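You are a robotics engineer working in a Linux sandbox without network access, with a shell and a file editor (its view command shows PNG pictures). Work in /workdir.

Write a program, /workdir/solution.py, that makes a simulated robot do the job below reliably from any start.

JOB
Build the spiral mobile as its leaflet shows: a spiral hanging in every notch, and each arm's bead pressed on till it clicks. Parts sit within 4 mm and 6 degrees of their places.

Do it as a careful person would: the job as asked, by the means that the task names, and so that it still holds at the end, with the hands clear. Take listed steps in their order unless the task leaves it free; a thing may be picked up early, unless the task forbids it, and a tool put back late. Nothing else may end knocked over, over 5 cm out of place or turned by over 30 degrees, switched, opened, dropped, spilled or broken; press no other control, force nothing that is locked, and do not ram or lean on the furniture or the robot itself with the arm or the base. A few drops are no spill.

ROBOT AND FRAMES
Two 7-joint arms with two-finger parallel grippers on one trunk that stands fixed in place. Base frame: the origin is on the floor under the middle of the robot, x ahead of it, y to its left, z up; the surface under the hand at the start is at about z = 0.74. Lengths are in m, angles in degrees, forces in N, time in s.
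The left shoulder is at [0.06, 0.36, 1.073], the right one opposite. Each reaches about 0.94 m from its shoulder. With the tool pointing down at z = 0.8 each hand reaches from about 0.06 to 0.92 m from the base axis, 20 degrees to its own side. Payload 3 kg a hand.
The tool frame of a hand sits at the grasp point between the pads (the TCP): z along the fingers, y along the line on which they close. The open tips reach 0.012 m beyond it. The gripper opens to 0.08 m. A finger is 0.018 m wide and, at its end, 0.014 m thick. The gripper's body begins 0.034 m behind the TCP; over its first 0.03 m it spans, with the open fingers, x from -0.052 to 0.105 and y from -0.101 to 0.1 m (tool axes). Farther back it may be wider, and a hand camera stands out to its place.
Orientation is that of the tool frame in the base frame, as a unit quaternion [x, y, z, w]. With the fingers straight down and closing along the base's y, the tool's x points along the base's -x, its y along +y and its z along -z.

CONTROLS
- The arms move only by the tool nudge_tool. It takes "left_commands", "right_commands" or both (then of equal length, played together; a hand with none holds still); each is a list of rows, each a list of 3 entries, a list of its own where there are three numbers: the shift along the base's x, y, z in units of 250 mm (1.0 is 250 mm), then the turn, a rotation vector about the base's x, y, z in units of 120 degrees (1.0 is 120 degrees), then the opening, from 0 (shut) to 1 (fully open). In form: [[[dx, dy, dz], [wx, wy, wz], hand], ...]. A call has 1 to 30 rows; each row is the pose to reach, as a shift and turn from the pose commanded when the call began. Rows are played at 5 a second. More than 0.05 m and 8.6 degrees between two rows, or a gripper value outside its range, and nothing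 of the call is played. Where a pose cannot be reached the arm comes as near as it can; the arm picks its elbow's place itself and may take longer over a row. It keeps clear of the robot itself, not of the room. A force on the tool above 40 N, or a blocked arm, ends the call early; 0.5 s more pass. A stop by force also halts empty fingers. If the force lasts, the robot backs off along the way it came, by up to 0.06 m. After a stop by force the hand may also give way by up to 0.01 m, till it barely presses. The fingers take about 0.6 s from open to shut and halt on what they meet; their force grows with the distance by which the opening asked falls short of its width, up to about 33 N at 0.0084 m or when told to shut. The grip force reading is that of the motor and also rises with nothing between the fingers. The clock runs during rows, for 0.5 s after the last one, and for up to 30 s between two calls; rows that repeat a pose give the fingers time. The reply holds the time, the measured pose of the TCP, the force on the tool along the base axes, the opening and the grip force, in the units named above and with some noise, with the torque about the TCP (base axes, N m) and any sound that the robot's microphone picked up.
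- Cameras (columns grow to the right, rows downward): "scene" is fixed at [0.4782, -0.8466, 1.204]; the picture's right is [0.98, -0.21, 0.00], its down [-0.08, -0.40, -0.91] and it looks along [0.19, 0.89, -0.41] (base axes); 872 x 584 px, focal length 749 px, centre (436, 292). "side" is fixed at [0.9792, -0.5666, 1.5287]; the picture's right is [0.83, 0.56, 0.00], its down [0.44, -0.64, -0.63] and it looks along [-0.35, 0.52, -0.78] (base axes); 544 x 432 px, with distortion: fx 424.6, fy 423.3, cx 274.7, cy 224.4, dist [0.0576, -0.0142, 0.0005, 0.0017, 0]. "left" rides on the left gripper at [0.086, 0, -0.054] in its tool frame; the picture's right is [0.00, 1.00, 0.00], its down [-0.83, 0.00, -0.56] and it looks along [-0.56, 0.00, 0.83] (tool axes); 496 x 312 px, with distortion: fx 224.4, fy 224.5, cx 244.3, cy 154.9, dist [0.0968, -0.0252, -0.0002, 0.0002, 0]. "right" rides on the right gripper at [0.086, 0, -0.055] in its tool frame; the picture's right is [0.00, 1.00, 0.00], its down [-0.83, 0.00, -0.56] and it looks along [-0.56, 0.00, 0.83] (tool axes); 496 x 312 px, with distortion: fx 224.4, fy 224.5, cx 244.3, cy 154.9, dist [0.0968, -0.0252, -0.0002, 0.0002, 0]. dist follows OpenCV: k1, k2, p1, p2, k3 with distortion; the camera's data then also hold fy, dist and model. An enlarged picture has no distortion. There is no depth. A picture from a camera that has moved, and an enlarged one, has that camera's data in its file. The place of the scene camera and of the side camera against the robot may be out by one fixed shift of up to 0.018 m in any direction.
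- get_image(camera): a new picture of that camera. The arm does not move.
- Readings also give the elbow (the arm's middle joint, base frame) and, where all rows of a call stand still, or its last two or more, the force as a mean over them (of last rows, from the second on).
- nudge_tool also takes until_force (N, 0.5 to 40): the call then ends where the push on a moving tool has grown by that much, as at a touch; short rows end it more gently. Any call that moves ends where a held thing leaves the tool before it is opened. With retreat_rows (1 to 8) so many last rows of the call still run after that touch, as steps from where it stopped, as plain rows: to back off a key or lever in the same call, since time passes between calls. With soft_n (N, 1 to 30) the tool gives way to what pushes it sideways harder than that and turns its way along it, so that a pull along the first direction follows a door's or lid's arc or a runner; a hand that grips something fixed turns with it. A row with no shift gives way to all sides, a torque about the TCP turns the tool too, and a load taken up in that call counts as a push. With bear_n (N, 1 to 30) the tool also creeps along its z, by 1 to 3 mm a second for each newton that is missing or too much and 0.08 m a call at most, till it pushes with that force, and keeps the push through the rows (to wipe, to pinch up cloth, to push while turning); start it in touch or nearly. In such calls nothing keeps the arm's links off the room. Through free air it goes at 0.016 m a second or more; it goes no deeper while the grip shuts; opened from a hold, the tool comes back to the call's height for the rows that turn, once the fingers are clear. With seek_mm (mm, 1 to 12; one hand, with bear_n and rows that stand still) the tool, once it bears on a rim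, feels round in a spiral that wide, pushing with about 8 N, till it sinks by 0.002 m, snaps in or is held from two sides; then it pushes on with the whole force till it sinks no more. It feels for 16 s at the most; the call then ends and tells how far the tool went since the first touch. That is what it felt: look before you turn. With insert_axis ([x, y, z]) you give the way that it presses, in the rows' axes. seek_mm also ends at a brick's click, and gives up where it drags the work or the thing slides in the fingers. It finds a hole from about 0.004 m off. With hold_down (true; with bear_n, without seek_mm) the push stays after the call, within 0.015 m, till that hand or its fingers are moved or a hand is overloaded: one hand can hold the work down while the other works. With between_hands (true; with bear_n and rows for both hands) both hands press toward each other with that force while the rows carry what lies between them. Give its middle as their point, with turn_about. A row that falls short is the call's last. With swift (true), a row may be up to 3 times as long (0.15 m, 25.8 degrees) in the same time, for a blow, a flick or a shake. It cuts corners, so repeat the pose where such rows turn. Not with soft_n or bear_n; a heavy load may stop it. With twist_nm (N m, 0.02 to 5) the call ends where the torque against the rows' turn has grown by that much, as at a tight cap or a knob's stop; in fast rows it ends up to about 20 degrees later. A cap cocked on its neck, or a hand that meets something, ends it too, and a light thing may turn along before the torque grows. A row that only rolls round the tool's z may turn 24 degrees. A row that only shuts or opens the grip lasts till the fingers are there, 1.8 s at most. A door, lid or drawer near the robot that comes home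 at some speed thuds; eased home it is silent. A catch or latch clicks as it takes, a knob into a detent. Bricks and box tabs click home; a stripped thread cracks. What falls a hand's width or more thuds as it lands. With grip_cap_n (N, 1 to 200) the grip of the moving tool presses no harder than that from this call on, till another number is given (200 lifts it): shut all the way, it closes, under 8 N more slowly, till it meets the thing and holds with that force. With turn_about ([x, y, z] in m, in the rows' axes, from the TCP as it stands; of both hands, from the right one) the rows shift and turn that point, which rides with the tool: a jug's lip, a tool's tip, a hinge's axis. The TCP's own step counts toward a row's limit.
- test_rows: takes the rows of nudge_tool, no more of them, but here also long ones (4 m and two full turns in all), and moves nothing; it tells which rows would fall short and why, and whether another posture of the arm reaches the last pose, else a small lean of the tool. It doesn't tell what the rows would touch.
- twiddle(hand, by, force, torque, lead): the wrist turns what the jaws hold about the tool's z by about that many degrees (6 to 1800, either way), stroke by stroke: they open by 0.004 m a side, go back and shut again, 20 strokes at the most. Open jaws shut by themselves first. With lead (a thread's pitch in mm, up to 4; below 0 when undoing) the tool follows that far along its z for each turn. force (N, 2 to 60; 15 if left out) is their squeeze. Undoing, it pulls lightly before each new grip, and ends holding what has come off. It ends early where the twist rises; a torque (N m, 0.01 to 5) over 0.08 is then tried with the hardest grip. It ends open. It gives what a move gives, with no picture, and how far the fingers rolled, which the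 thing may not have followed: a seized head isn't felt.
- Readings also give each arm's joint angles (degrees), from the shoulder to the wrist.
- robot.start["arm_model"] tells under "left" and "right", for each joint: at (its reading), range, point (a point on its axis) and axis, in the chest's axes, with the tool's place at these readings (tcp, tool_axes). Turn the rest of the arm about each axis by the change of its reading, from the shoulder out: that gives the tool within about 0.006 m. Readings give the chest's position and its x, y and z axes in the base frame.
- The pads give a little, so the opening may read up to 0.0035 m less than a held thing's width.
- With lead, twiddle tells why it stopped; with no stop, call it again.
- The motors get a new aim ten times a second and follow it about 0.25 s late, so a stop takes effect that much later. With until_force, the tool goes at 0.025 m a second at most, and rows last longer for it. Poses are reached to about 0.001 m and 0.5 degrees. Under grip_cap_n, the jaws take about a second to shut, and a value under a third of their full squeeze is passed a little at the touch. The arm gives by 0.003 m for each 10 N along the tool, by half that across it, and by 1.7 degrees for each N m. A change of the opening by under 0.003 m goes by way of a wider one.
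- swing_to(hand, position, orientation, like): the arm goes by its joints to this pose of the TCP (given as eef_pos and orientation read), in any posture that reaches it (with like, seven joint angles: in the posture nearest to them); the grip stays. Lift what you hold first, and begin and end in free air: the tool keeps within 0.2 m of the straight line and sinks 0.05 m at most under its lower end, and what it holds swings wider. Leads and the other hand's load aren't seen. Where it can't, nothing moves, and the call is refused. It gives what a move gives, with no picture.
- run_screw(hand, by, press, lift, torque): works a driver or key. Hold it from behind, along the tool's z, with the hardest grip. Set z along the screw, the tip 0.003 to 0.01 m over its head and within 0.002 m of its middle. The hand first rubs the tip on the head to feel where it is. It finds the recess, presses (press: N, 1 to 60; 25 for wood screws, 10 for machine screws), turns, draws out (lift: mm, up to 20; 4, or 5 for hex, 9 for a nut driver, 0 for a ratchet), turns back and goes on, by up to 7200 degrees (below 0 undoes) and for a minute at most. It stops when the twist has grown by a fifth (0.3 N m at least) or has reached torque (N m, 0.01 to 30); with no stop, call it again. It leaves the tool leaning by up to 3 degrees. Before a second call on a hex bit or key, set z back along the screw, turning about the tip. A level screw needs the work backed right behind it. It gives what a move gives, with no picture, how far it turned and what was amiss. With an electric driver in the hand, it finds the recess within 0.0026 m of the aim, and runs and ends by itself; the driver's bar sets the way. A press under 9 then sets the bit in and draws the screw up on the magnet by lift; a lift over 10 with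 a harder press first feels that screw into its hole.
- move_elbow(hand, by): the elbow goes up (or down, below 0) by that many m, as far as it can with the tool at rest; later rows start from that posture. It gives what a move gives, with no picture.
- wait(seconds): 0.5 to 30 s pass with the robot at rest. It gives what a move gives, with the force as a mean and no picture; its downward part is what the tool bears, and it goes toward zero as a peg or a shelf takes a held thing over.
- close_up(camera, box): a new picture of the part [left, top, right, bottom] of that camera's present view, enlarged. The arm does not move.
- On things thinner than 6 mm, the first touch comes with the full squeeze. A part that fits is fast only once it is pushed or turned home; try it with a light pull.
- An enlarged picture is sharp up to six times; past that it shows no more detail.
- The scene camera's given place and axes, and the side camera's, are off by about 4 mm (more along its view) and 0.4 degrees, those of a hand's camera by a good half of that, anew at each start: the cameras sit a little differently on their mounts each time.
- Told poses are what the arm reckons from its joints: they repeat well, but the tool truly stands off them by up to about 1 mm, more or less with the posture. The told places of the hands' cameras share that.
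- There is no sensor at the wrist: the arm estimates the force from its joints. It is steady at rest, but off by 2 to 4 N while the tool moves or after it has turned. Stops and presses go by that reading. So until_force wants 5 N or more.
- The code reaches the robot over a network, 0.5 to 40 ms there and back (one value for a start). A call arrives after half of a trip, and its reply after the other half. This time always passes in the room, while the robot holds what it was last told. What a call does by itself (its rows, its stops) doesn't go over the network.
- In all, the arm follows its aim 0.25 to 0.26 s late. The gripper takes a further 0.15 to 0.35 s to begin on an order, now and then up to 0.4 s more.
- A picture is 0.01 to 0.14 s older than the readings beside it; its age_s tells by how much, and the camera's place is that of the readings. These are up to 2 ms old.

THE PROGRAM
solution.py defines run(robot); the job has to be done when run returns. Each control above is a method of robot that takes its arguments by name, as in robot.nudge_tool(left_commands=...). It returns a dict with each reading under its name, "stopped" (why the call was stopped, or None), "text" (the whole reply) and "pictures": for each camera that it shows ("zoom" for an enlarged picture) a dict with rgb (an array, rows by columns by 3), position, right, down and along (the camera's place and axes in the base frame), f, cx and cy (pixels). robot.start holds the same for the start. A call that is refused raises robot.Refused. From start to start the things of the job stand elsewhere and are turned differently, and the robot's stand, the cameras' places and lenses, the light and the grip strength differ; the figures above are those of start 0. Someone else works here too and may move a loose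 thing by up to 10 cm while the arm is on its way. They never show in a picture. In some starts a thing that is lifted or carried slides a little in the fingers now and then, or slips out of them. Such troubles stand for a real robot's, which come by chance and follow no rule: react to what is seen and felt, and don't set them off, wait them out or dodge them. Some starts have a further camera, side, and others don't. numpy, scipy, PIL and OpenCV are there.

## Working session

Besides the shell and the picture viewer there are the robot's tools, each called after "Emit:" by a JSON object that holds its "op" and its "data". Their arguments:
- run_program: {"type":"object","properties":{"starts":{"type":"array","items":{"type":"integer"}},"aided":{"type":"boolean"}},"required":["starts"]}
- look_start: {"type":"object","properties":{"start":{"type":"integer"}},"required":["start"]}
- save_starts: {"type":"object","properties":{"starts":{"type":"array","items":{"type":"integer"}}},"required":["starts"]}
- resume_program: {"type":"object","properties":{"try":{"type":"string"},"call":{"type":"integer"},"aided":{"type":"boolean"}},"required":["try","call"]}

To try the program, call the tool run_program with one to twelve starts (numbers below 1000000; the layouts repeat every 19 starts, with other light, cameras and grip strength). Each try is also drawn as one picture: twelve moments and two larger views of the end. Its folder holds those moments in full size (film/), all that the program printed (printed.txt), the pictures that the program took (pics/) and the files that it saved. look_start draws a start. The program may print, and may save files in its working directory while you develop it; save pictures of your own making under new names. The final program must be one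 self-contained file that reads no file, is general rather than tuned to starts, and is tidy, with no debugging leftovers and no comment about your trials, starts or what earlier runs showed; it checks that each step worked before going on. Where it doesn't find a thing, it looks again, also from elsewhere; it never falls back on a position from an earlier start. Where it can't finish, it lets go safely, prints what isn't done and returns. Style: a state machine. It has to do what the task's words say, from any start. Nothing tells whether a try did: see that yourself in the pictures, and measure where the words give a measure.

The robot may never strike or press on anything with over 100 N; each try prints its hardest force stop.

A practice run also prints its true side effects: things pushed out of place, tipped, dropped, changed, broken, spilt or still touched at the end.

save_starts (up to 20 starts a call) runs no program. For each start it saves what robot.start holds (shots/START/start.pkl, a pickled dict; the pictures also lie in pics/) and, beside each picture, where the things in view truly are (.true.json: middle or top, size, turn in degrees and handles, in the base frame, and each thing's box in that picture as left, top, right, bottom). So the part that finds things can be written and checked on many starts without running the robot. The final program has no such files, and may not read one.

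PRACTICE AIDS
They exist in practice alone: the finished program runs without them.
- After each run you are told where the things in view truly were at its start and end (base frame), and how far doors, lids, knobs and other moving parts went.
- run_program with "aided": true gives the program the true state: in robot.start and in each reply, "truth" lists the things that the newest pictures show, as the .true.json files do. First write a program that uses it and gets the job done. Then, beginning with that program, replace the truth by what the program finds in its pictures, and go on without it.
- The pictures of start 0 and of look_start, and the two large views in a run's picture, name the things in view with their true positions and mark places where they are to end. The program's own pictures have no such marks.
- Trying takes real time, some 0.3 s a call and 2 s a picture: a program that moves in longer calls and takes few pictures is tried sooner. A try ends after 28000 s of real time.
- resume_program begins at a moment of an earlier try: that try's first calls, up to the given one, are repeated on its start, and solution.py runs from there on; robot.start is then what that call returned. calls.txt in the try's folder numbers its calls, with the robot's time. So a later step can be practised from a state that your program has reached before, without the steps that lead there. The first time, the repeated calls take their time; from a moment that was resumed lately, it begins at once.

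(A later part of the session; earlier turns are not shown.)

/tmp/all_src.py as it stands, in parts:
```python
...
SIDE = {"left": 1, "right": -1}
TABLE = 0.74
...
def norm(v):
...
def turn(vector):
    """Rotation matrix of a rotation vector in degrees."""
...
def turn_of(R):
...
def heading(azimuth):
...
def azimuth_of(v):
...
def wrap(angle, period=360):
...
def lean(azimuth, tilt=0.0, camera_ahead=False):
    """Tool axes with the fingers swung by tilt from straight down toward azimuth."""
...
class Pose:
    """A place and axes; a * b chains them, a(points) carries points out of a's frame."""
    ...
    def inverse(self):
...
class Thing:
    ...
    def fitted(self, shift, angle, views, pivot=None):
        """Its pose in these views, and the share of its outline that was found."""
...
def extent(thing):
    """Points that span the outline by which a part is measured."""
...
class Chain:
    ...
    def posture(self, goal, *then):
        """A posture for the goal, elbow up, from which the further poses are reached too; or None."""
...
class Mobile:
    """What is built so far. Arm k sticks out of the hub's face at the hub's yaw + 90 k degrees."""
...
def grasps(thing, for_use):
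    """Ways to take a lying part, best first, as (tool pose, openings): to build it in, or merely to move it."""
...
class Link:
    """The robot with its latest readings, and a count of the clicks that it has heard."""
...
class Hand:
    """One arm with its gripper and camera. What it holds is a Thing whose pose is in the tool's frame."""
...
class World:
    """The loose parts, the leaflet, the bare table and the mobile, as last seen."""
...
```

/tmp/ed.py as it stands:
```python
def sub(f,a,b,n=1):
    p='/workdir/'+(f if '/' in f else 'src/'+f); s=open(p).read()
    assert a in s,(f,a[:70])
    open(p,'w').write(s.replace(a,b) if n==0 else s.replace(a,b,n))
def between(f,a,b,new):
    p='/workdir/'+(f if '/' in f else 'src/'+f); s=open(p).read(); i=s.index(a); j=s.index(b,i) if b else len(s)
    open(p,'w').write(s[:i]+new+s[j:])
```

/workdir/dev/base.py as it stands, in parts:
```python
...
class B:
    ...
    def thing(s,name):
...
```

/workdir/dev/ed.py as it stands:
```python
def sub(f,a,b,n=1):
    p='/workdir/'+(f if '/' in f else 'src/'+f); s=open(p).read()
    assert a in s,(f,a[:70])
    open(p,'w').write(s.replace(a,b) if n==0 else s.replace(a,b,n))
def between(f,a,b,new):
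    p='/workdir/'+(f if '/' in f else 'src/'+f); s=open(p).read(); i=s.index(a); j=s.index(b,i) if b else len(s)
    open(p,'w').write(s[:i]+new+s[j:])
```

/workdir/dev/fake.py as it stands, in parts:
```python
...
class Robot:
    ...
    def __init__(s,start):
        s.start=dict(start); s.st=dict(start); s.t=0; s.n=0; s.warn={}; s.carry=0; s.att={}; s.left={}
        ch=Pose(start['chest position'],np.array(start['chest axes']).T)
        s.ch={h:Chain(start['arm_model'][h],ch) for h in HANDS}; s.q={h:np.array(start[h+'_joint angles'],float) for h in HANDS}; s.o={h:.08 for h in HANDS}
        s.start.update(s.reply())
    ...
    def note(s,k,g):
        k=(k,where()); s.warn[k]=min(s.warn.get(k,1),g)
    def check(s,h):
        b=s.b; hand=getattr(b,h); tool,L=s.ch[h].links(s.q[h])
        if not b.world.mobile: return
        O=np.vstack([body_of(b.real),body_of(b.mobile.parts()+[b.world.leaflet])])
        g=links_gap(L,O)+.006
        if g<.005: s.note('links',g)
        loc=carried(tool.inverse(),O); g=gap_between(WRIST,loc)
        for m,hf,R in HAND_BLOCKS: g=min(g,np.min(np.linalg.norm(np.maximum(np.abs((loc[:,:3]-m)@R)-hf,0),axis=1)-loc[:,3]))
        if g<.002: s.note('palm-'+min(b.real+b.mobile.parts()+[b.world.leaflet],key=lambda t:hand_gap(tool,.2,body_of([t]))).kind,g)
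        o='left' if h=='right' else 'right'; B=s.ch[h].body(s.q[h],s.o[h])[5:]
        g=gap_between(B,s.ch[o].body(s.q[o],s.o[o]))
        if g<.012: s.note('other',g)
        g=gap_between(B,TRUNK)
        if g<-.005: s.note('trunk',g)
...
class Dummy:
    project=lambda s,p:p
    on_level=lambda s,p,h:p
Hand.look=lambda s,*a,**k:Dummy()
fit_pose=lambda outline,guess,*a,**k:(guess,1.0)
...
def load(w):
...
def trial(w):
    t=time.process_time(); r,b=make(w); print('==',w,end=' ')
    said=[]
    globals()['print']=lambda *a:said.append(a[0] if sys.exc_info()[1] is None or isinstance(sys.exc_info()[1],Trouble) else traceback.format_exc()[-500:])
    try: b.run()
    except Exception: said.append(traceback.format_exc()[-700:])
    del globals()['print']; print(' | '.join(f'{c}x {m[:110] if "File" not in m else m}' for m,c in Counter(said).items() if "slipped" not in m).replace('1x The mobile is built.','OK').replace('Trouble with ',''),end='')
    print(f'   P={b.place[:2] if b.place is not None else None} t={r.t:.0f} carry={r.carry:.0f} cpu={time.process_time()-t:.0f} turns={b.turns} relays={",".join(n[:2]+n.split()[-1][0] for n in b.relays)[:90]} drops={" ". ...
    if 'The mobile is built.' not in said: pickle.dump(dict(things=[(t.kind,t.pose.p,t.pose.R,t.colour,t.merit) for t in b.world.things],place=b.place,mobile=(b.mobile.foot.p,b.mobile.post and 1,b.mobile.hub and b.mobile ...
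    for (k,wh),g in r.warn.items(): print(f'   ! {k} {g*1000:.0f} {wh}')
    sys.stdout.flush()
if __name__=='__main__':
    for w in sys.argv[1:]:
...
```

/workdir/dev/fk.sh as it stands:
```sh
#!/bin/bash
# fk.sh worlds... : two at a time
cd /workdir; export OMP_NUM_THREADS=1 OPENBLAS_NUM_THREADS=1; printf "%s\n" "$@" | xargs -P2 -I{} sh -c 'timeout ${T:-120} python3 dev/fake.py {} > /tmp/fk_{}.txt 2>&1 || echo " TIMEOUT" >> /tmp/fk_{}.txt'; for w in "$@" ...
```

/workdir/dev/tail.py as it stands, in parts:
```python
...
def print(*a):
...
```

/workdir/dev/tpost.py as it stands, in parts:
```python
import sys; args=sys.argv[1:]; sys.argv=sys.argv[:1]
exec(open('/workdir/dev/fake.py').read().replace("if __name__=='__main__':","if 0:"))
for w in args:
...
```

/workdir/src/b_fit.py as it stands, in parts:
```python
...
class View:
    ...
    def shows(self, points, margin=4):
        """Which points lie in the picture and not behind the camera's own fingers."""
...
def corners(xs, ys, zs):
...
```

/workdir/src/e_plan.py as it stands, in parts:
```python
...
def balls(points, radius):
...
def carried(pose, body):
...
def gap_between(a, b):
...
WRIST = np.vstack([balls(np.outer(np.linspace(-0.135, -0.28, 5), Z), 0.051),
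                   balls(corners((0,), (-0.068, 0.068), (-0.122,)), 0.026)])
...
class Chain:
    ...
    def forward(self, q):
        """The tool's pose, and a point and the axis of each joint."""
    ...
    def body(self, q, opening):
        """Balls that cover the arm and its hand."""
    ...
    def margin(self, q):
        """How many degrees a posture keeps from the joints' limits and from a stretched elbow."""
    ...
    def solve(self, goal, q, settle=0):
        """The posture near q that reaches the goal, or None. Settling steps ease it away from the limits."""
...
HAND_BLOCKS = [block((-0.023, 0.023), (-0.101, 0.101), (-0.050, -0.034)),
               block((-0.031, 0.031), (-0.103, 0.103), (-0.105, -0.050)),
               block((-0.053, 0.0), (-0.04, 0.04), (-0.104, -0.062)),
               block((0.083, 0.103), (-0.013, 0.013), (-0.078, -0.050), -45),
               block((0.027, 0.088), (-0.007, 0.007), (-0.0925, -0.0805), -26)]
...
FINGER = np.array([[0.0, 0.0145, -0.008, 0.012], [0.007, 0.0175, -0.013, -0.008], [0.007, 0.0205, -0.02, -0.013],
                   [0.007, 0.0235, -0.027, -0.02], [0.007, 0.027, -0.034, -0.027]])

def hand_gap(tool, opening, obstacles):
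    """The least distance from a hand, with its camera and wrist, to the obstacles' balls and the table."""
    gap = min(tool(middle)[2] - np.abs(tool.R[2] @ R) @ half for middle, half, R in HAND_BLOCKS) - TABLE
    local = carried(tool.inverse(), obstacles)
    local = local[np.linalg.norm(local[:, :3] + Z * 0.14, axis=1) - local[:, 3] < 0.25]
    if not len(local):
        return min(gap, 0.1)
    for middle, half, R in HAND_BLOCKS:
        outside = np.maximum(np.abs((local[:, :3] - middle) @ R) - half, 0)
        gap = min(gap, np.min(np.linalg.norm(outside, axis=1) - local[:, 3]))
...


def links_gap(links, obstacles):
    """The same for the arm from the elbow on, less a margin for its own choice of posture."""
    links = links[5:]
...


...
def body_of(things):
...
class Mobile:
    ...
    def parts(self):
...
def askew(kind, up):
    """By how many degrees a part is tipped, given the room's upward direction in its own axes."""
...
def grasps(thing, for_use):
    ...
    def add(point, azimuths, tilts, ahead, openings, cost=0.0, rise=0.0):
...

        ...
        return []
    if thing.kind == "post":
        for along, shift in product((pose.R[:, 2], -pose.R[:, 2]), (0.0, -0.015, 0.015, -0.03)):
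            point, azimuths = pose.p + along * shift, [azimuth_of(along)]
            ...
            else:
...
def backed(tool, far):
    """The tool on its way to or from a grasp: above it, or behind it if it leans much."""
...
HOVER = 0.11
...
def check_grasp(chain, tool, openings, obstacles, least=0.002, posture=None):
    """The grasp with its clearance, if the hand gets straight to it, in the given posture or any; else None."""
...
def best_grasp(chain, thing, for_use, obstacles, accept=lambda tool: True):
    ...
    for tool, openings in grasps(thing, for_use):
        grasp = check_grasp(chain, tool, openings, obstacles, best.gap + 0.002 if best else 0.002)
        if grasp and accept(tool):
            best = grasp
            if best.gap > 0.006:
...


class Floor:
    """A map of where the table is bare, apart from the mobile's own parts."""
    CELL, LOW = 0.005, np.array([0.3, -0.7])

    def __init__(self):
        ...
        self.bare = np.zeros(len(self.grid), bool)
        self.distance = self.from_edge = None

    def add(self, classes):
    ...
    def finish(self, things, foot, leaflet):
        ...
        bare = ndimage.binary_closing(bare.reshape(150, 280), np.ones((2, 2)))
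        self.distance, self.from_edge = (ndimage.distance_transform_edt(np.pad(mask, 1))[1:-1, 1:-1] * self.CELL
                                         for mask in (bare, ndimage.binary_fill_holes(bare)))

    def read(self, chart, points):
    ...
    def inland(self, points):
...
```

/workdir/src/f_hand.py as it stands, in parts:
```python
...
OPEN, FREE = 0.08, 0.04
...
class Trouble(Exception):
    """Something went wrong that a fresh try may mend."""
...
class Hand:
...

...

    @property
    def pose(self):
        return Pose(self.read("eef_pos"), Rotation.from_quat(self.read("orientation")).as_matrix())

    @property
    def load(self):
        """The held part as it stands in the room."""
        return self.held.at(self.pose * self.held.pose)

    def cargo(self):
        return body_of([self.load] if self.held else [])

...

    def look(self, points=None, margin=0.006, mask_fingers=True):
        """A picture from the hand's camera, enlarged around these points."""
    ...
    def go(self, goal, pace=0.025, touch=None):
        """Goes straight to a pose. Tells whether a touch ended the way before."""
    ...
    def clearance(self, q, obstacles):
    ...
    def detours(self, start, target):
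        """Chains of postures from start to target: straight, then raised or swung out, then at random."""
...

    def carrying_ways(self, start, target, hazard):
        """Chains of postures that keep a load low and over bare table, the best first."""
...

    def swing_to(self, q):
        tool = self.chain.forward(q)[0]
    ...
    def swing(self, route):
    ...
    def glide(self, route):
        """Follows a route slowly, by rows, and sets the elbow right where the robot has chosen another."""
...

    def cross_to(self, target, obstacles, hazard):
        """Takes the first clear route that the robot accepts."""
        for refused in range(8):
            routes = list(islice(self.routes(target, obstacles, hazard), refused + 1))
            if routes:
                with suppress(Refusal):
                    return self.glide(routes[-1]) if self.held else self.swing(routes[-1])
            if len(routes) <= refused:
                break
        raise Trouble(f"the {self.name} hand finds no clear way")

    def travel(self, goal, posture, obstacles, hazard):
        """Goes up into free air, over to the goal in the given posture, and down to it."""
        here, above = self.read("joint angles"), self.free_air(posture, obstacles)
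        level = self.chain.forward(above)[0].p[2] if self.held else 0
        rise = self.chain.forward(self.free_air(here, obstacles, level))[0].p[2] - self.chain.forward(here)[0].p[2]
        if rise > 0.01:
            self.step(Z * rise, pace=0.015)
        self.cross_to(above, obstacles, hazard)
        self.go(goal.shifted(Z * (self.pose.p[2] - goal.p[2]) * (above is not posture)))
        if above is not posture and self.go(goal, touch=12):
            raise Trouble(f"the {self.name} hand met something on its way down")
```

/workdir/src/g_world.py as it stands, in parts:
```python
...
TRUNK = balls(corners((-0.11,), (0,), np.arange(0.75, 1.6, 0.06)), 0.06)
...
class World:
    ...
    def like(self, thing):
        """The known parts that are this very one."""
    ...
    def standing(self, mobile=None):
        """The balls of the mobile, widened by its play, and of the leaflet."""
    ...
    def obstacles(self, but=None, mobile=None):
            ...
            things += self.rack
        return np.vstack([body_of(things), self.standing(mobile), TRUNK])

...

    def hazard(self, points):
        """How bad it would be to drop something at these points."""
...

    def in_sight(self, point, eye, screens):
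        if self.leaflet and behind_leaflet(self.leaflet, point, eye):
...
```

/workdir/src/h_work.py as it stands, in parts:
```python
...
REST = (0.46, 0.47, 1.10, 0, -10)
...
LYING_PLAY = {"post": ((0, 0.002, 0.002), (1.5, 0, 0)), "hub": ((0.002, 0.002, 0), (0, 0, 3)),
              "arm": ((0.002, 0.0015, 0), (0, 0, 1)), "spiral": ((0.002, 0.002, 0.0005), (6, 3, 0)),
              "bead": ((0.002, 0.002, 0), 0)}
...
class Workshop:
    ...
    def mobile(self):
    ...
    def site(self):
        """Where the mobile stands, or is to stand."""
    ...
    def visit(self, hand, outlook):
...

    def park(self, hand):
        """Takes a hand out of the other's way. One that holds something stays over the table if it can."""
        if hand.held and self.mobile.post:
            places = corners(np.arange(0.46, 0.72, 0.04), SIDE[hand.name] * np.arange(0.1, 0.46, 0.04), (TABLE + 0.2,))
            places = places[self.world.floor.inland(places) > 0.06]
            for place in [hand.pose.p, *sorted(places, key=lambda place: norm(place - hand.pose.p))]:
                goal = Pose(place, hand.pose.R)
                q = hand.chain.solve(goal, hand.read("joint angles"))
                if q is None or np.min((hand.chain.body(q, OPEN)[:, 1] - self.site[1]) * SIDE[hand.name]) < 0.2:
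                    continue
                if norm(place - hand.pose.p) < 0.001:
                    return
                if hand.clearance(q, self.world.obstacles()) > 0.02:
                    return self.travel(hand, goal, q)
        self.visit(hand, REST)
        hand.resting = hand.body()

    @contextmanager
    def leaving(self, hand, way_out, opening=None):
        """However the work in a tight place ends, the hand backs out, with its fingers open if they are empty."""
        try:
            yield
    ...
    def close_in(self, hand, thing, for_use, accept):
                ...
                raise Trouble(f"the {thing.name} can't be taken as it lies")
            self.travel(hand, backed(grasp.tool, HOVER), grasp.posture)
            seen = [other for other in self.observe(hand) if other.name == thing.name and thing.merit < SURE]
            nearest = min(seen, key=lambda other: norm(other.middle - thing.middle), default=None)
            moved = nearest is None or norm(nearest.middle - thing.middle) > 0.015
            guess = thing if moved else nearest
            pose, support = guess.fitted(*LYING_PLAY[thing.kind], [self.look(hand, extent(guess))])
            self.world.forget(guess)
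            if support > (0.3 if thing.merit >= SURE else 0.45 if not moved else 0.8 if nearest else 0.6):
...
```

```bash
cd /workdir && cp -r src /tmp/src_043 && cp -r src dev/src_043 && python3 - <<'E'
exec(open('dev/ed.py').read())
f='src/f_hand.py'
sub(f,'''    def cargo(self):
''','''    @property
    def skims(self):
        """Whether the load is one that would roll far if it fell, and so is carried low."""
        return bool(self.held) and self.held.kind == "bead"

    def cargo(self):
''')
between(f,'    def carrying_ways(self, start, target, hazard):','    def swing_to(self, q):','''    def sunk(self, place, q, obstacles):
        """The lowest posture like q, with the tool over this place, that leaves some room; or None."""
        R = self.chain.forward(q)[0].R
        for height in TABLE + np.arange(0.045, 0.26, 0.015):
            low = self.chain.solve(Pose([*place[:2], height], R), q)
            if low is not None and self.clearance(low, obstacles) > 0.028:
                return low
        return None

    def carrying_ways(self, start, target, hazard, skimmed=None):
        """Chains of postures that keep a load over bare table, the best first; close over the skimmed obstacles."""
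        a, b = (self.chain.forward(q)[0].p for q in (start, target))
        time, inner = np.linspace(0, 1, 13)[:, None], slice(1, -1) if skimmed is None else slice(None)
        lifts = (0, 0.05, 0.1) if skimmed is None else (0,)
        bows = corners(np.linspace(-0.12, 0.12, 7), np.linspace(-0.12, 0.12, 5), lifts)
        paths = sorted((a + (b - a) * time + 4 * time * (1 - time) * bow for bow in bows), key=hazard)
        for path, early in product(paths[:60], (1.0, 2.0, 0.5)):
            route = [start]
            for place, share in zip(path[inner], time[inner, 0] ** early):
                q = start + (target - start) * share
                q = (self.chain.solve(Pose(place, self.chain.forward(q)[0].R), q) if skimmed is None
                     else self.sunk(place, q, skimmed))
                if q is None or np.max(np.abs(q - route[-1])) > 45:
                    break
                route.append(q)
            else:
                yield route + [target]

    def clear_routes(self, ways, target, obstacles, ample):
        """Those of the ways to a posture that keep amply clear of the obstacles, and after them the narrower ones."""
        start, narrow = self.read("joint angles"), []
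        ends = [(self.chain.forward(q)[0].p, self.clearance(q, obstacles)) for q in (start, target)]
        needed = min([0.012] + [end_gap - 0.002 for _, end_gap in ends])
        for route in ways:
            if any(self.chain.margin(q) < 6 for q in route[1:-1]):
                continue
            slack = 1.0
            for q in np.vstack([np.linspace(a, b, 2 + int(np.max(np.abs(b - a) * [3, 3, 2, 3, 1.5, 1.5, 1]) / 7))
                                for a, b in zip(route, route[1:])]):
                gap, place = self.clearance(q, obstacles), self.chain.forward(q)[0].p
                wanted = min([ample] + [end_gap - 0.006 + 0.2 * norm(place - end) for end, end_gap in ends])
                slack = min(slack, gap - wanted)
                if gap < min(needed, wanted):
                    break
            else:
                if slack >= 0:
                    yield route
                else:
                    narrow.append((slack, route))
        yield from (route for _, route in sorted(narrow, key=lambda found: -found[0]))

''')
between(f,'    def cross_to(self, target, obstacles, hazard):','        here, above = self.read','''    def cross_to(self, target, obstacles, hazard):
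        """Takes the first clear route that the robot accepts."""
        for refused in range(8):
            start = self.read("joint angles")
            ways = chained(self.carrying_ways(start, target, hazard) if self.held else (), self.detours(start, target))
            routes = list(islice(self.clear_routes(ways, target, obstacles, 0.8 * FREE), refused + 1))
            if routes:
                with suppress(Refusal):
                    return self.glide(routes[-1]) if self.held else self.swing(routes[-1])
            if len(routes) <= refused:
                break
        raise Trouble(f"the {self.name} hand finds no clear way")

    def skim(self, target, obstacles, hazard):
        """Carries the load just over the table, and up or down only at the ends. Tells whether it could."""
        ways = sorted(islice(self.carrying_ways(self.read("joint angles"), target, hazard, obstacles), 9),
                      key=lambda route: hazard(np.array([self.chain.forward(q)[0].p for q in route])))
        for route in islice(self.clear_routes(ways, target, obstacles, 0.018), 1):
            with suppress(Refusal):
                self.glide(route)
                return True
        return False

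    def travel(self, goal, posture, obstacles, hazard):
        """Goes up into free air, over to the goal in the given posture, and down to it; or else skims there."""
        if self.skims and self.skim(posture, obstacles, hazard):
            self.go(goal)
            return
''')
f='src/g_world.py'
between(f,'    def hazard(self, points):','    def in_sight(','''    def hazard(self, path):
        """How bad it would be to drop something on this path."""
        plan, points = body_of(self.things + self.mobile.parts()) * [1, 1, 0, 1], (path[1:] + path[:-1]) / 2
        to_things = np.min(distance.cdist(points * [1, 1, 0], plan[:, :3]) - plan[:, 3], 1)
        room = np.minimum(self.floor.room(points), to_things)
        near_edge = np.clip(1 - self.floor.inland(points) / 0.08, 0, 1)
        risk = 1 + 6 * (points[:, 2] - TABLE) + 3 * np.clip(1 - room / 0.05, 0, 1) + 15 * near_edge ** 2
        return risk @ np.linalg.norm(np.diff(path, axis=0), axis=1)

''')
sub(f,"return np.vstack([body_of(things), self.standing(mobile), TRUNK])","return np.vstack([body_of(things), self.standing(mobile), self.floor.beyond, TRUNK])")
f='src/e_plan.py'
sub(f,'''    """A map of where the table is bare, apart from the mobile's own parts."""''','''    """A map of where the table is bare, apart from the mobile's own parts. Balls cover what may stand beyond it."""''')
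sub(f,'''        self.distance = self.from_edge = None
''','''        self.distance, self.from_edge, self.beyond = None, None, np.zeros((0, 4))
''')
sub(f,'''        self.distance, self.from_edge = (ndimage.distance_transform_edt(np.pad(mask, 1))[1:-1, 1:-1] * self.CELL
                                         for mask in (bare, ndimage.binary_fill_holes(bare)))
''','''        patches = ndimage.label(ndimage.binary_opening(ndimage.binary_fill_holes(bare), np.ones((5, 5))))[0]
        table = patches == np.argmax(np.bincount(patches[patches > 0]))
        self.distance, self.from_edge = (ndimage.distance_transform_edt(np.pad(mask, 1))[1:-1, 1:-1] * self.CELL
                                         for mask in (bare & table, table))
        across = self.grid[table.ravel(), 1]
        sides = [*(across.min() - [0.33, 0.5]), *(across.max() + [0.22, 0.4])]
        self.beyond = balls(corners(np.arange(0.5, 1.05, 0.1), sides, (TABLE + 0.1,)), 0.15)
''')
between(f,'def hand_gap(tool, opening, obstacles):','def links_gap','''def palm_gap(local):
    """The least distance from the gripper's body, camera and wrist to balls that are given in the tool's frame."""
    outside = [np.maximum(np.abs((local[:, :3] - middle) @ R) - half, 0) for middle, half, R in HAND_BLOCKS]
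    return min(np.min(np.linalg.norm(outside, axis=2) - local[:, 3]), gap_between(WRIST, local))


def hand_gap(tool, opening, obstacles):
    """The least distance from a hand, with its camera and wrist, to the obstacles' balls and the table."""
    gap = min(tool(middle)[2] - np.abs(tool.R[2] @ R) @ half for middle, half, R in HAND_BLOCKS) - TABLE
    local = carried(tool.inverse(), obstacles)
    local = local[np.linalg.norm(local[:, :3] + Z * 0.14, axis=1) - local[:, 3] < 0.25]
    if not len(local):
        return min(gap, 0.1)
    x, y, z = np.abs(local[:, :1]), np.abs(local[:, 1:2]) - opening / 2, local[:, 2:3]
    outside = np.sqrt(np.maximum(x - 0.0095, 0) ** 2 + (y - np.clip(y, *FINGER.T[:2])) ** 2
                      + (z - np.clip(z, *FINGER.T[2:])) ** 2)
    return min(gap, np.min(outside - local[:, 3:]), palm_gap(local))


''')
sub(f,'''    if thing.kind == "post":
        for along, shift in product(''','''    if thing.kind in ("post", "arm", "spiral") and askew(thing.kind, pose.R[2]) > 50:
        facing = azimuth_of(pose.R[:, 0 if thing.kind == "post" else 2])
        for aside in range(0, 360, 90 if thing.kind == "post" else 30):
            add(thing.middle, [facing + aside], (70, 62, 54), True, (0.046, 0.036), abs(wrap(aside, 180)) / 15)
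    elif thing.kind == "post":
        for along, shift in product(''')
sub(f,'''        grasp = check_grasp(chain, tool, openings, obstacles, best.gap + 0.002 if best else 0.002)
        if grasp and accept(tool):
''','''        grasp = check_grasp(chain, tool, openings, obstacles, best.gap + 0.002 if best else 0.002)
        if grasp and palm_gap(carried(tool.inverse(), body_of([thing]))) > 0 and accept(tool):
''')
f='src/h_work.py'
between(f,'    def park(self, hand):','    @contextmanager\n    def leaving','''    def park(self, hand):
        """Takes a hand out of the other's way. One that holds something stays over the table if it can."""
        def is_aside(q):
            return np.min((hand.chain.body(q, OPEN)[:, 1] - self.site[1]) * SIDE[hand.name]) > 0.2

        if hand.held and self.mobile.post:
            here, obstacles = hand.read("joint angles"), self.world.obstacles()
            if is_aside(here):
                return
            places = corners(np.arange(0.46, 0.72, 0.04), SIDE[hand.name] * np.arange(0.1, 0.5, 0.04), (TABLE + 0.2,))
            places = sorted(places[self.world.floor.inland(places) > 0.06], key=lambda at: norm(at - hand.pose.p))
            for spin, place in product((0, -40, 40), places):
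                q = hand.chain.solve(Pose(place, turn(Z * spin) @ hand.pose.R), here)
                if q is not None and is_aside(q) and hand.skims:
                    q = hand.sunk(place, q, obstacles)
                if q is not None and is_aside(q) and hand.clearance(q, obstacles) > 0.02:
                    return self.travel(hand, hand.chain.forward(q)[0], q)
        self.visit(hand, REST)
        hand.resting = hand.body()

''')
sub(f,'''            pose, support = guess.fitted(*LYING_PLAY[thing.kind], [self.look(hand, extent(guess))])
''','''            view = self.look(hand, extent(guess))
            if view.shows(extent(guess)).mean() > 0.4:
                pose, support = guess.fitted(*LYING_PLAY[thing.kind], [view])
            else:
                pose, support = guess.pose, float(not for_use and bool(self.world.like(guess)))
''')
sub(f,'''        self.travel(hand, backed(grasp.tool, HOVER), grasp.posture)
        with self.leaving(hand, backed(grasp.tool, HOVER)):
''','''        hover = backed(grasp.tool, 0.05 if hand.skims else HOVER)
        self.travel(hand, hover, hand.chain.solve(hover, grasp.posture))
        with self.leaving(hand, backed(grasp.tool, HOVER)):
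''')
E
grep -n "hazard" src/*.py | cut -c1-150; python3 dev/lint.py; grep -n "def shows" -A10 src/b_fit.py
```

```text
src/f_hand.py:248:    def carrying_ways(self, start, target, hazard, skimmed=None):
src/f_hand.py:254:        paths = sorted((a + (b - a) * time + 4 * time * (1 - time) * bow for bow in bows), key=hazard)
src/f_hand.py:317:    def cross_to(self, target, obstacles, hazard):
src/f_hand.py:321:            ways = chained(self.carrying_ways(start, target, hazard) if self.held else (), self.detours(start, target))
src/f_hand.py:330:    def skim(self, target, obstacles, hazard):
src/f_hand.py:332:        ways = sorted(islice(self.carrying_ways(self.read("joint angles"), target, hazard, obstacles), 9),
src/f_hand.py:333:                      key=lambda route: hazard(np.array([self.chain.forward(q)[0].p for q in route])))
src/f_hand.py:340:    def travel(self, goal, posture, obstacles, hazard):
src/f_hand.py:342:        if self.skims and self.skim(posture, obstacles, hazard):
src/f_hand.py:350:        self.cross_to(above, obstacles, hazard)
src/g_world.py:60:    def hazard(self, path):
src/h_work.py:73:        hand.travel(goal, posture, np.vstack([self.world.obstacles(), self.other(hand).body()]), self.world.hazard)
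unused []
 local socket_outline ['eye']
 local leaflet_outline ['eye']
 local anyhow ['held']
 local movable ['accept']
undefined []
2923 lines; >120: 0  >110: 139
46:    def shows(self, points, margin=4):
47-        """Which points lie in the picture and not behind the camera's own fingers."""
48-        pixels = self.project(points)
49-        inside = np.all((pixels > margin) & (pixels < self.size - 1 - margin), -1)
50-        at = np.clip(pixels, 0, self.size - 1).astype(int)
51-        return inside & (self.covered[at[..., 1], at[..., 0]] == 0)
52-
53-
54-def screened(points, eye, screens):
55-    """Which points have one of these balls (rows of place and radius) between them and the eye."""
56-    rays, centres = np.atleast_2d(points) - eye, screens[:, :3] - eye
```

```bash
cd /workdir && python3 - <<'E'
exec(open('/workdir/dev/lib.py').read())
w=pickle.load(open('runs/043_start92/world.pkl','rb'))
things=[Thing(k,Pose(p,R),c,m) for k,p,R,c,m in w['things']]
done=set()
for t in things:
    if t.kind in done: continue
    done.add(t.kind)
    for use in (True,False):
        g=[palm_gap(carried(tool.inverse(),body_of([t]))) for tool,_ in grasps(t,use)]
        print(t.kind,use,len(g),np.round(np.sort(g)[:5]*1000,1))
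E
python3 - <<'E'
exec(open('/workdir/dev/ed.py').read())
f='/workdir/dev/fake.py'
sub(f,"    def check(s,h):\n","    def check(s,h):\n        if getattr(s.b,h).skims:\n            p=s.ch[h].forward(s.q[h])[0].p\n            if s.bp is not None: s.bead+=norm(p-s.bp)*np.array([1,p[2]>TABLE+.075,p[2]>TABLE+.13])\n            s.bp=p\n        elif not any(x.skims for x in s.b.hands): s.bp=None\n")
sub(f,"s.att={};","s.att={}; s.bead=np.zeros(3); s.bp=None;")
sub(f,"turns={b.turns}","bead={r.bead.round(2)} turns={b.turns}")
E
T=400 C=260 dev/fk.sh 0 1 15 11
```

```text
spiral True 3 [15.8 17.5 19.5]
spiral False 90 [-6.4 -5.1 -5.1 -4.9 -4.9]
arm True 4 [22.2 24.9 28.5 32. ]
arm False 64 [16.9 17.  17.  17.  17. ]
post True 24 [10.1 10.1 10.1 10.1 10.2]
post False 40 [12.3 12.3 19.2 19.2 19.2]
hub True 32 [12.3 12.3 12.3 12.3 12.3]
hub False 32 [12.3 12.3 12.3 12.3 12.3]
bead True 48 [30.5 30.5 30.5 30.5 30.5]
bead False 116 [30.5 30.5 30.5 30.5 30.5]
== 0 9x                ~~~~~~~~~~~~~^^^^^^^^^^^^^^^^
  File "/tmp/all_src.py", line 2147, in relay
    self.take(hand, thing, False)
    ~~~~~~~~~^^^^^^^^^^^^^^^^^^^^
  File "/tmp/all_src.py", line 2023, in take
    thing, grasp = self.close_in(hand, thing, for_use, accept)
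                   ~~~~~~~~~~~~~^^^^^^^^^^^^^^^^^^^^^^^^^^^^^^
  File "/tmp/all_src.py", line 2000, in close_in
    if view.shows(extent(guess)).mean() > 0.4:
       ^^^^^^^^^^
AttributeError: 'Dummy' object has no attribute 'shows'
 | 1x Not done: making room for the mobile; the post in the foot; the hub on the post; the arms in the hub; the inne   P=[ 0.74 -0.1 ] t=40 carry=0 cpu=23 turns=0 relays=yeb,yeb,yeb,yeb,yeb,yeb,yeb,yeb,yeb drops=
== 1 9x ^^^^^^^^^^^^^^^^
  File "/tmp/all_src.py", line 2243, in fetch
    return self.take(hand, thing, True, accept)
           ~~~~~~~~~^^^^^^^^^^^^^^^^^^^^^^^^^^^
  File "/tmp/all_src.py", line 2023, in take
    thing, grasp = self.close_in(hand, thing, for_use, accept)
                   ~~~~~~~~~~~~~^^^^^^^^^^^^^^^^^^^^^^^^^^^^^^
  File "/tmp/all_src.py", line 2000, in close_in
    if view.shows(extent(guess)).mean() > 0.4:
       ^^^^^^^^^^
AttributeError: 'Dummy' object has no attribute 'shows'
 | 1x Not done: the post in the foot; the hub on the post; the arms in the hub; the inner spirals; the outer spirals   P=[ 0.69 -0.13] t=88 carry=0 cpu=42 turns=0 relays= drops=
== 15 9x                ~~~~~~~~~~~~~^^^^^^^^^^^^^^^^
  File "/tmp/all_src.py", line 2147, in relay
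    self.take(hand, thing, False)
    ~~~~~~~~~^^^^^^^^^^^^^^^^^^^^
  File "/tmp/all_src.py", line 2023, in take
    thing, grasp = self.close_in(hand, thing, for_use, accept)
                   ~~~~~~~~~~~~~^^^^^^^^^^^^^^^^^^^^^^^^^^^^^^
  File "/tmp/all_src.py", line 2000, in close_in
    if view.shows(extent(guess)).mean() > 0.4:
       ^^^^^^^^^^
AttributeError: 'Dummy' object has no attribute 'shows'
 | 1x Not done: making room for the mobile; the post in the foot; the hub on the post; the arms in the hub; the inne   P=[0.67 0.03] t=40 carry=0 cpu=15 turns=0 relays=grb,grb,grb,grb,grb,grb,grb,grb,grb drops=
== 11 9x                ~~~~~~~~~~~~~^^^^^^^^^^^^^^^^
  File "/tmp/all_src.py", line 2147, in relay
    self.take(hand, thing, False)
    ~~~~~~~~~^^^^^^^^^^^^^^^^^^^^
  File "/tmp/all_src.py", line 2023, in take
    thing, grasp = self.close_in(hand, thing, for_use, accept)
                   ~~~~~~~~~~~~~^^^^^^^^^^^^^^^^^^^^^^^^^^^^^^
  File "/tmp/all_src.py", line 2000, in close_in
    if view.shows(extent(guess)).mean() > 0.4:
       ^^^^^^^^^^
AttributeError: 'Dummy' object has no attribute 'shows'
 | 1x Not done: making room for the mobile; the post in the foot; the hub on the post; the arms in the hub; the inne   P=[ 0.67 -0.01] t=40 carry=0 cpu=11 turns=0 relays=grb,grb,grb,grb,grb,grb,grb,grb,grb drops=Traceback (most recent call last):
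  File "<stdin>", line 3, in <module>
  File "<string>", line 2, in sub
FileNotFoundError: [Errno 2] No such file or directory: '/workdir//workdir/dev/fake.py'
```

```bash
cd /workdir && python3 - <<'E'
exec(open('/workdir/dev/ed.py').read())
f='dev/fake.py'
sub(f,"    def check(s,h):\n","    def check(s,h):\n        if getattr(s.b,h).skims:\n            p=s.ch[h].forward(s.q[h])[0].p\n            if s.bp is not None: s.bead+=norm(p-s.bp)*np.array([1,p[2]>TABLE+.075,p[2]>TABLE+.13])\n            s.bp=p\n        elif not any(x.skims for x in s.b.hands): s.bp=None\n")
sub(f,"s.att={};","s.att={}; s.bead=np.zeros(3); s.bp=None;")
sub(f,"turns={b.turns}","bead={r.bead.round(2)} turns={b.turns}")
sub(f,"    project=lambda s,p:p\n","    project=lambda s,p:p\n    shows=lambda s,p:np.ones(len(p))\n")
sub(f,"traceback.format_exc()[-500:]","traceback.format_exc()[-260:]")
E
T=400 C=260 dev/fk.sh 0 1 15 11
```

```text
== 0 OK   P=[ 0.74 -0.1 ] t=1175 carry=480 cpu=48 bead=[5.73 4.18 3.03] turns=13 relays=yeb,yes,pub drops=
== 1 OK   P=[ 0.69 -0.13] t=1154 carry=468 cpu=38 bead=[4.91 2.91 2.35] turns=13 relays=yeb,blb drops=
== 15 OK   P=[0.67 0.03] t=1151 carry=504 cpu=35 bead=[5.14 3.76 2.58] turns=13 relays=grb drops=
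== 11 OK   P=[ 0.67 -0.01] t=1151 carry=489 cpu=37 bead=[5.06 3.42 2.27] turns=13 relays=grb,yeb drops=
```

```bash
cd /workdir && OMP_NUM_THREADS=1 python3 dev/fake.py -v 15 > /tmp/v.txt; grep -n "" /tmp/v.txt | awk -F: '$1>0' | tail -75 | grep " l " | cut -c1-150 | head -60
```

```text
662:   n l press_bead [0.504 0.03  0.928] [  57.   20.   -4.  141. -126.   80.  -14.]
663:   n l press_bead [0.522 0.03  0.928] [  56.   21.   -5.  139. -128.   79.  -14.]
664:   n l press_bead [0.535 0.03  0.929] [  55.   22.   -6.  138. -129.   78.  -14.]
665:   n l grip<press_bead [0.535 0.03  0.929] [  55.   22.   -6.  138. -129.   78.  -14.]
666:   n l leaving<press_bead [0.475 0.03  0.926] [  59.   19.   -2.  144. -123.   83.  -14.]
667:   n l view_arm<true_arm<press_bead [0.494 0.09  0.919] [  55.   16.   -6.  150. -130.   79.  -10.]
668:   n l view_arm<true_arm<press_bead [ 0.494 -0.03   0.919] [  59.   24.   -1.  133. -120.   78.  -19.]
669:   n l true_arm<press_bead [0.474 0.03  0.919] [  59.   19.   -2.  144. -122.   80.  -14.]
673:   n l travel<travel<visit<park [0.474 0.03  0.959] [  58.   12.   -3.  146. -122.   77.  -18.]
674:   s l swing_to<cross_to<travel<travel [0.571 0.243 1.066] [  35.   -2.   -2.  145. -108.   77.  -18.]
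675:   s l swing_to<cross_to<travel<travel [0.5   0.477 1.094] [  7. -13.  -1. 139. -62.  77. -16.]
676:   s l swing_to<cross_to<travel<travel [0.419 0.553 1.139] [-20. -25.  -0. 134. -17.  76. -14.]
677:   s l swing_to<cross_to<travel<travel [0.46 0.47 1.1 ] [-14. -18.  -0. 132.  -3.  76. -13.]
691:   n l grip<take<fetch<press_bead [0.46 0.47 1.1 ] [-14. -18.  -0. 132.  -3.  76. -13.]
692:   s l swing_to<cross_to<travel<travel [0.567 0.22  1.13 ] [ 16.  -9.   0. 121.  -1.  62. -74.]
693:   s l swing_to<cross_to<travel<travel [ 0.492 -0.087  0.943] [  46.   21.    0.  110.   -0.   49. -134.]
694:   n l travel<travel<close_in<take [ 0.492 -0.086  0.864] [  46.   28.    0.  112.   -0.   40. -134.]
695:   n l grip<take<fetch<press_bead [ 0.492 -0.086  0.864] [  46.   28.    0.  112.   -0.   40. -134.]
696:   n l take<fetch<press_bead [ 0.492 -0.086  0.814] [  46.   34.    0.  111.   -0.   35. -134.]
697:   n l take<fetch<press_bead [ 0.492 -0.086  0.753] [  46.   42.    0.  109.   -0.   30. -134.]
698:   n l grip<take<fetch<press_bead [ 0.492 -0.086  0.753] [  46.   42.    0.  109.   -0.   30. -134.]
699:   n l grip<take<fetch<press_bead [ 0.492 -0.086  0.753] [  46.   42.    0.  109.   -0.   30. -134.]
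700:   n l leaving<take<fetch<press_bead [ 0.492 -0.086  0.803] [  46.   35.    0.  111.   -0.   34. -134.]
701:   n l travel<travel<park<grip_hub [ 0.492 -0.086  0.943] [  46.   21.    0.  110.   -0.   49. -134.]
702:   n l glide<cross_to<travel<travel [0.456 0.074 0.922] [  39.    3.   -3.  139.    2.   37. -147.]
703:   n l glide<cross_to<travel<travel [0.473 0.215 0.865] [  30.    5.  -11.  149.    4.   26. -164.]
704:   n l glide<cross_to<travel<travel [0.5   0.34  0.805] [  18.   16.  -13.  148.   12.   17. -186.]
705:   n l travel<travel<park<grip_hub [0.5   0.34  0.785] [  16.   19.  -11.  147.   14.   14. -188.]
712:   n l glide<skim<travel<travel [0.494 0.207 0.825] [  71.   28.  -39.  134.  -37.   47. -114.]
713:   s l swing_to<glide<skim<travel [0.495 0.207 0.825] [  40.   22.   -8.  132.  -51.   56. -104.]
714:   n l glide<skim<travel<travel [0.496 0.128 0.83 ] [  59.   28.  -11.  139. -102.   69.  -34.]
715:   n l glide<skim<travel<travel [0.494 0.09  0.919] [  64.   16.  -15.  150. -129.   77.   -9.]
716:   n l view_arm<come_to_arm<press_bead [ 0.494 -0.03   0.919] [  68.   25.  -10.  133. -118.   75.  -17.]
717:   n l come_to_arm<press_bead [0.474 0.03  0.919] [  68.   19.  -11.  144. -121.   78.  -13.]
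718:   n l press_bead [0.504 0.03  0.927] [  66.   21.  -13.  141. -124.   78.  -13.]
719:   n l press_bead [0.522 0.03  0.928] [  65.   22.  -14.  139. -126.   76.  -13.]
720:   n l press_bead [0.535 0.03  0.929] [  64.   23.  -15.  137. -127.   75.  -13.]
721:   n l grip<press_bead [0.535 0.03  0.929] [  64.   23.  -15.  137. -127.   75.  -13.]
722:   n l leaving<press_bead [0.475 0.03  0.926] [  68.   19.  -11.  144. -121.   80.  -13.]
723:   n l view_arm<true_arm<press_bead [0.494 0.09  0.919] [  64.   16.  -15.  150. -129.   77.   -9.]
724:   n l view_arm<true_arm<press_bead [ 0.494 -0.03   0.919] [  68.   25.  -10.  133. -118.   75.  -17.]
725:   n l true_arm<press_bead [0.474 0.03  0.919] [  68.   19.  -11.  144. -121.   78.  -13.]
729:   n l travel<travel<visit<park [0.474 0.03  0.959] [  68.   12.  -12.  146. -121.   76.  -18.]
730:   s l swing_to<cross_to<travel<travel [0.571 0.239 1.059] [  43.   -2.  -11.  144. -107.   76.  -17.]
731:   s l swing_to<cross_to<travel<travel [0.502 0.474 1.089] [ 12. -13.  -6. 139. -62.  76. -16.]
732:   s l swing_to<cross_to<travel<travel [0.42  0.552 1.139] [-19. -25.  -2. 134. -17.  76. -14.]
733:   s l swing_to<cross_to<travel<travel [0.46 0.47 1.1 ] [-14. -18.  -0. 132.  -3.  76. -13.]
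```

```bash
cd /workdir && python3 - <<'E'
exec(open('dev/ed.py').read())
f='src/h_work.py'
between(f,'    def park(self, hand):','    @contextmanager\n    def leaving','''    def waiting_postures(self, hand):
        """Postures for a loaded hand, over the table and out of the other's way. A bead waits low, before the mobile."""
        here, obstacles, side = hand.read("joint angles"), self.world.obstacles(), SIDE[hand.name]
        for azimuth in (135, 150, 120, 165) if hand.skims and hand is self.left else ():
            place = self.site + heading(azimuth) * 0.2
            q = hand.chain.posture(Pose(place + Z * 0.1, lean(0, 90, True)))
            yield None if q is None else hand.sunk(place, q, obstacles)
        places = corners(np.arange(0.46, 0.72, 0.04), side * np.arange(0.1, 0.5, 0.04), (TABLE + 0.2,))
        places = sorted(places[self.world.floor.inland(places) > 0.06], key=lambda place: norm(place - hand.pose.p))
        for spin, place in product((0, -40, 40), [hand.pose.p, *places]):
            q = hand.chain.solve(Pose(place, turn(Z * spin) @ hand.pose.R), here)
            if q is not None and np.min((hand.chain.body(q, OPEN)[:, 1] - self.site[1]) * side) > 0.2:
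                yield q if np.max(np.abs(q - here)) < 2 or hand.clearance(q, obstacles) > 0.02 else None

    def park(self, hand):
        """Takes a hand out of the other's way."""
        postures = self.waiting_postures(hand) if hand.held and self.mobile.post else ()
        q = next((q for q in postures if q is not None), None)
        if q is None:
            self.visit(hand, REST)
            hand.resting = hand.body()
            return
        goal = hand.chain.forward(q)[0]
        if norm(goal.p - hand.pose.p) > 0.02 or norm(turn_of(goal.R @ hand.pose.R.T)) > 10:
            self.travel(hand, goal, q)

''')
f='dev/fake_more.py'
open(f,'a').write('''
_skim0=Hand.skim
def _skim(hand,*a):
    t=time.process_time(); p=hand.pose.p; r=_skim0(hand,*a)
    if not r or time.process_time()-t>15: hand.link.robot.note(f'skim {r} {p.round(2)}->{hand.chain.forward(a[0])[0].p.round(2)} cpu {time.process_time()-t:.0f}',0)
    return r
Hand.skim=_skim
''')
E
T=400 C=200 dev/fk.sh 0 1 15 11 2 3
```

```text
== 0 OK   P=[ 0.74 -0.1 ] t=1149 carry=454 cpu=55 bead=[4.13 2.9  1.97] turns=13 relays=yeb,yes,pub drops=
   ! skim False [ 0.61 -0.23  0.81]->[0.6  0.04 0.83] cpu 2 0 travel<travel<park<grip_hub
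   ! skim False [0.61 0.   0.8 ]->[0.6  0.04 0.83] cpu 2 0 travel<travel<park<grip_hub
== 1 OK   P=[ 0.69 -0.13] t=1142 carry=450 cpu=39 bead=[3.88 2.9  1.87] turns=13 relays=yeb,blb drops=
== 15 OK   P=[0.67 0.03] t=1131 carry=484 cpu=35 bead=[3.62 3.16 2.22] turns=13 relays=grb drops=
   ! skim False [ 0.48 -0.01  0.8 ]->[0.53 0.17 0.83] cpu 2 0 travel<travel<park<grip_hub
   ! skim False [0.54 0.16 0.8 ]->[0.53 0.17 0.83] cpu 3 0 travel<travel<park<grip_hub
== 11 OK   P=[ 0.67 -0.01] t=1124 carry=464 cpu=39 bead=[3.75 2.91 1.91] turns=13 relays=grb,yeb drops=
   ! skim False [0.49 0.03 0.8 ]->[0.53 0.13 0.83] cpu 3 0 travel<travel<park<grip_hub
   ! skim False [0.5  0.08 0.8 ]->[0.53 0.13 0.83] cpu 3 0 travel<travel<park<grip_hub
== 2 OK   P=[ 0.72 -0.04] t=1190 carry=489 cpu=71 bead=[4.87 4.23 3.15] turns=13 relays=grb,blb,ors,yeb drops=
   ! skim False [ 0.66 -0.28  0.8 ]->[ 0.62 -0.2   0.8 ] cpu 1 0 travel<travel<lay_down<relay
   ! skim False [ 0.62 -0.2   0.8 ]->[0.58 0.1  0.83] cpu 5 0 travel<travel<park<grip_hub
   ! skim False [0.54 0.   0.8 ]->[0.58 0.1  0.83] cpu 3 0 travel<travel<park<grip_hub
   ! skim False [ 0.56 -0.12  0.8 ]->[0.58 0.1  0.83] cpu 3 0 travel<travel<park<grip_hub
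   ! skim False [0.57 0.06 0.8 ]->[0.58 0.1  0.83] cpu 4 0 travel<travel<park<grip_hub
== 3 OK   P=[ 0.67 -0.05] t=1127 carry=470 cpu=45 bead=[4.13 3.12 1.88] turns=13 relays=pub,grb drops=
```

```bash
cd /workdir && cat > dev/tskim.py <<'E'
import sys
sys.argv=sys.argv[:1]+sys.argv[1:]
src=open('/workdir/dev/fake.py').read().replace("if __name__=='__main__':","if False:")
exec(src)
cases=[]
_s=Hand.skim
def rec(hand,target,obstacles,hazard):
    cases.append(dict(hand=hand.name,start=hand.read('joint angles'),target=target,obstacles=obstacles,held=(hand.held.pose.p,hand.held.pose.R),things=[(t.kind,t.pose.p,t.pose.R,t.colour) for t in hazard.__self__.things+hazard.__self__.mobile.parts()],floor=(hazard.__self__.floor.distance,hazard.__self__.floor.from_edge),w=W_))
    return _s(hand,target,obstacles,hazard)
Hand.skim=rec
for W_ in sys.argv[2:]: trial(W_)
pickle.dump(cases,open(sys.argv[1],'wb'))
E
export OMP_NUM_THREADS=1 OPENBLAS_NUM_THREADS=1; (python3 dev/tskim.py /tmp/sk_a.pkl 0 15 4 6 8 > /tmp/a.txt &  python3 dev/tskim.py /tmp/sk_b.pkl 2 11 5 7 9 > /tmp/b.txt; wait); grep -c skim /tmp/a.txt /tmp/b.txt
cat > dev/tskim2.py <<'E'
exec(open('/workdir/dev/lib.py').read())
import time
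cases=pickle.load(open('/tmp/sk_a.pkl','rb'))+pickle.load(open('/tmp/sk_b.pkl','rb'))
def setup(c):
    class R: start=pickle.load(open(f"/workdir/shots/{int(c['w'])}/start.pkl",'rb'))
    link=Link(R); h=Hand(link,c['hand'],{}); link.reading=dict(R.start); link.reading[c['hand']+'_joint angles']=c['start']; link.reading[c['hand']+'_opening']=.0189
    h.aim=0; h.held=Thing('bead',Pose(*c['held']),'green')
    w=World(); w.things=[Thing(k,Pose(p,Rm),col) for k,p,Rm,col in c['things']]; w.mobile=Mobile(None); w.floor.distance,w.floor.from_edge=c['floor']
    return h,w
E
python3 - <<'E'
exec(open('/workdir/dev/tskim2.py').read())
print(len(cases))
for i,c in enumerate(cases):
    h,w=setup(c); O=c['obstacles']
    ways=list(islice(h.carrying_ways(c['start'],c['target'],w.hazard,O),9))
    r=next(h.clear_routes(ways,c['target'],O,.018),None)
    if r is None:
        a,b=(h.chain.forward(q)[0].p for q in (c['start'],c['target']))
        s0,s1=h.sunk(a,c['start'],O),h.sunk(b,c['target'],O)
        print(i,c['w'],c['hand'][0],a.round(2),b.round(2),c['start'].round(),c['target'].round(),'ways',len(ways),'ends',s0 is not None,s1 is not None,round(h.clearance(c['start'],O),3))
E
```

```text
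/tmp/a.txt:8
/tmp/b.txt:14
102
3 0 l [ 0.61 -0.23  0.81] [0.6  0.04 0.83] [ 51.  64.  -3.  59. -12.  47.  57.] [  61.   42.  -18.  123. -130.   70.   -4.] ways 9 ends True True 0.014
5 0 l [0.61 0.   0.8 ] [0.6  0.04 0.83] [ 33.  40.  -0. 102.   0.  38.   3.] [  61.   42.  -18.  123. -130.   70.   -4.] ways 9 ends True True 0.02
13 15 l [ 0.48 -0.01  0.8 ] [0.53 0.17 0.83] [  41.   28.    0.  124.   -0.   28. -138.] [  51.   32.  -13.  147. -140.   85.    5.] ways 9 ends True True 0.011
15 15 l [0.54 0.16 0.8 ] [0.53 0.17 0.83] [  16.   24.    6.  133.   -6.   24. -183.] [  51.   32.  -13.  147. -140.   85.    5.] ways 9 ends True True 0.013
23 4 l [0.78 0.2  0.8 ] [0.53 0.14 0.83] [-18.  60.  40.  83. -44.  45.   4.] [  55.   33.  -13.  144. -136.   83.    3.] ways 9 ends True True 0.019
25 4 l [0.54 0.11 0.8 ] [0.53 0.14 0.83] [ 28.  26.   0. 128.  -0.  26.  -2.] [  55.   33.  -13.  144. -136.   83.    3.] ways 9 ends True True 0.019
27 4 l [0.49 0.1  0.8 ] [0.53 0.14 0.83] [  31.   22.    1.  135.   -1.   23. -148.] [  55.   33.  -13.  144. -136.   83.    3.] ways 9 ends True True 0.017
48 8 l [ 0.5  -0.06  0.8 ] [0.51 0.18 0.83] [  44.   34.    0.  114.   -0.   33. -106.] [  51.   31.  -12.  151. -139.   87.    5.] ways 9 ends True True 0.015
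52 2 r [ 0.66 -0.28  0.8 ] [ 0.62 -0.2   0.8 ] [   4.   33.    4.  115.   -4.   32. -170.] [  13.   31.    2.  120.   -2.   30. -162.] ways 9 ends True True 0.028
53 2 l [ 0.62 -0.2   0.8 ] [0.58 0.1  0.83] [47. 63. -2. 61. -6. 51. 50.] [  56.   37.  -16.  133. -136.   76.   -0.] ways 9 ends True True 0.033
55 2 l [0.54 0.   0.8 ] [0.58 0.1  0.83] [ 37.  31.  -1. 121.  -2.  19.   9.] [  56.   37.  -16.  133. -136.   76.   -0.] ways 9 ends True True 0.02
57 2 l [ 0.56 -0.12  0.8 ] [0.58 0.1  0.83] [46. 46. -3. 92.  3. 43. 72.] [  56.   37.  -16.  133. -136.   76.   -0.] ways 9 ends True True 0.019
59 2 l [0.57 0.06 0.8 ] [0.58 0.1  0.83] [  25.   32.    5.  118.   -6.   31. -176.] [  56.   37.  -16.  133. -136.   76.   -0.] ways 9 ends True True 0.016
65 11 l [0.49 0.03 0.8 ] [0.53 0.13 0.83] [ 35.  25.   2. 133.   9.  15. -31.] [  56.   33.  -13.  143. -135.   82.    2.] ways 9 ends True True 0.013
67 11 l [0.5  0.08 0.8 ] [0.53 0.13 0.83] [  28.   24.    4.  132.   -4.   24. -175.] [  56.   33.  -13.  143. -135.   82.    2.] ways 9 ends True True 0.012
77 5 l [0.5  0.08 0.8 ] [0.51 0.12 0.83] [  28.   24.    4.  132.   -4.   24. -175.] [  58.   33.  -12.  145. -132.   83.    2.] ways 9 ends True True 0.015
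79 5 l [ 0.5  -0.12  0.8 ] [0.51 0.12 0.83] [  47.   39.    0.  103.   -0.   37. -103.] [  58.   33.  -12.  145. -132.   83.    2.] ways 9 ends True True 0.015
83 7 l [ 0.52 -0.24  0.8 ] [0.47 0.13 0.83] [  52.   57.    0.   69.   -0.   53. -127.] [  61.   31.  -10.  150. -128.   86.    4.] ways 9 ends True True 0.043
87 7 l [0.44 0.04 0.8 ] [0.47 0.13 0.83] [ 41.  21.  -1. 142.  -5.   9.  15.] [  61.   31.  -10.  150. -128.   86.    4.] ways 9 ends True True 0.017
93 9 l [ 0.52 -0.18  0.8 ] [0.51 0.07 0.83] [  50.   47.    0.   88.   -0.   44. -100.] [  64.   35.  -13.  139. -126.   80.   -1.] ways 9 ends True True 0.013
98 9 l [ 0.48 -0.3   0.81] [0.51 0.07 0.83] [57. 55.  0. 78.  1. 32. -3.] [  64.   35.  -13.  139. -126.   80.   -1.] ways 9 ends True True 0.047
100 9 l [ 0.48 -0.14  0.8 ] [0.51 0.07 0.83] [ 53.  40.  -4. 103.   4.  38.  78.] [  64.   35.  -13.  139. -126.   80.   -1.] ways 9 ends True True 0.018
```

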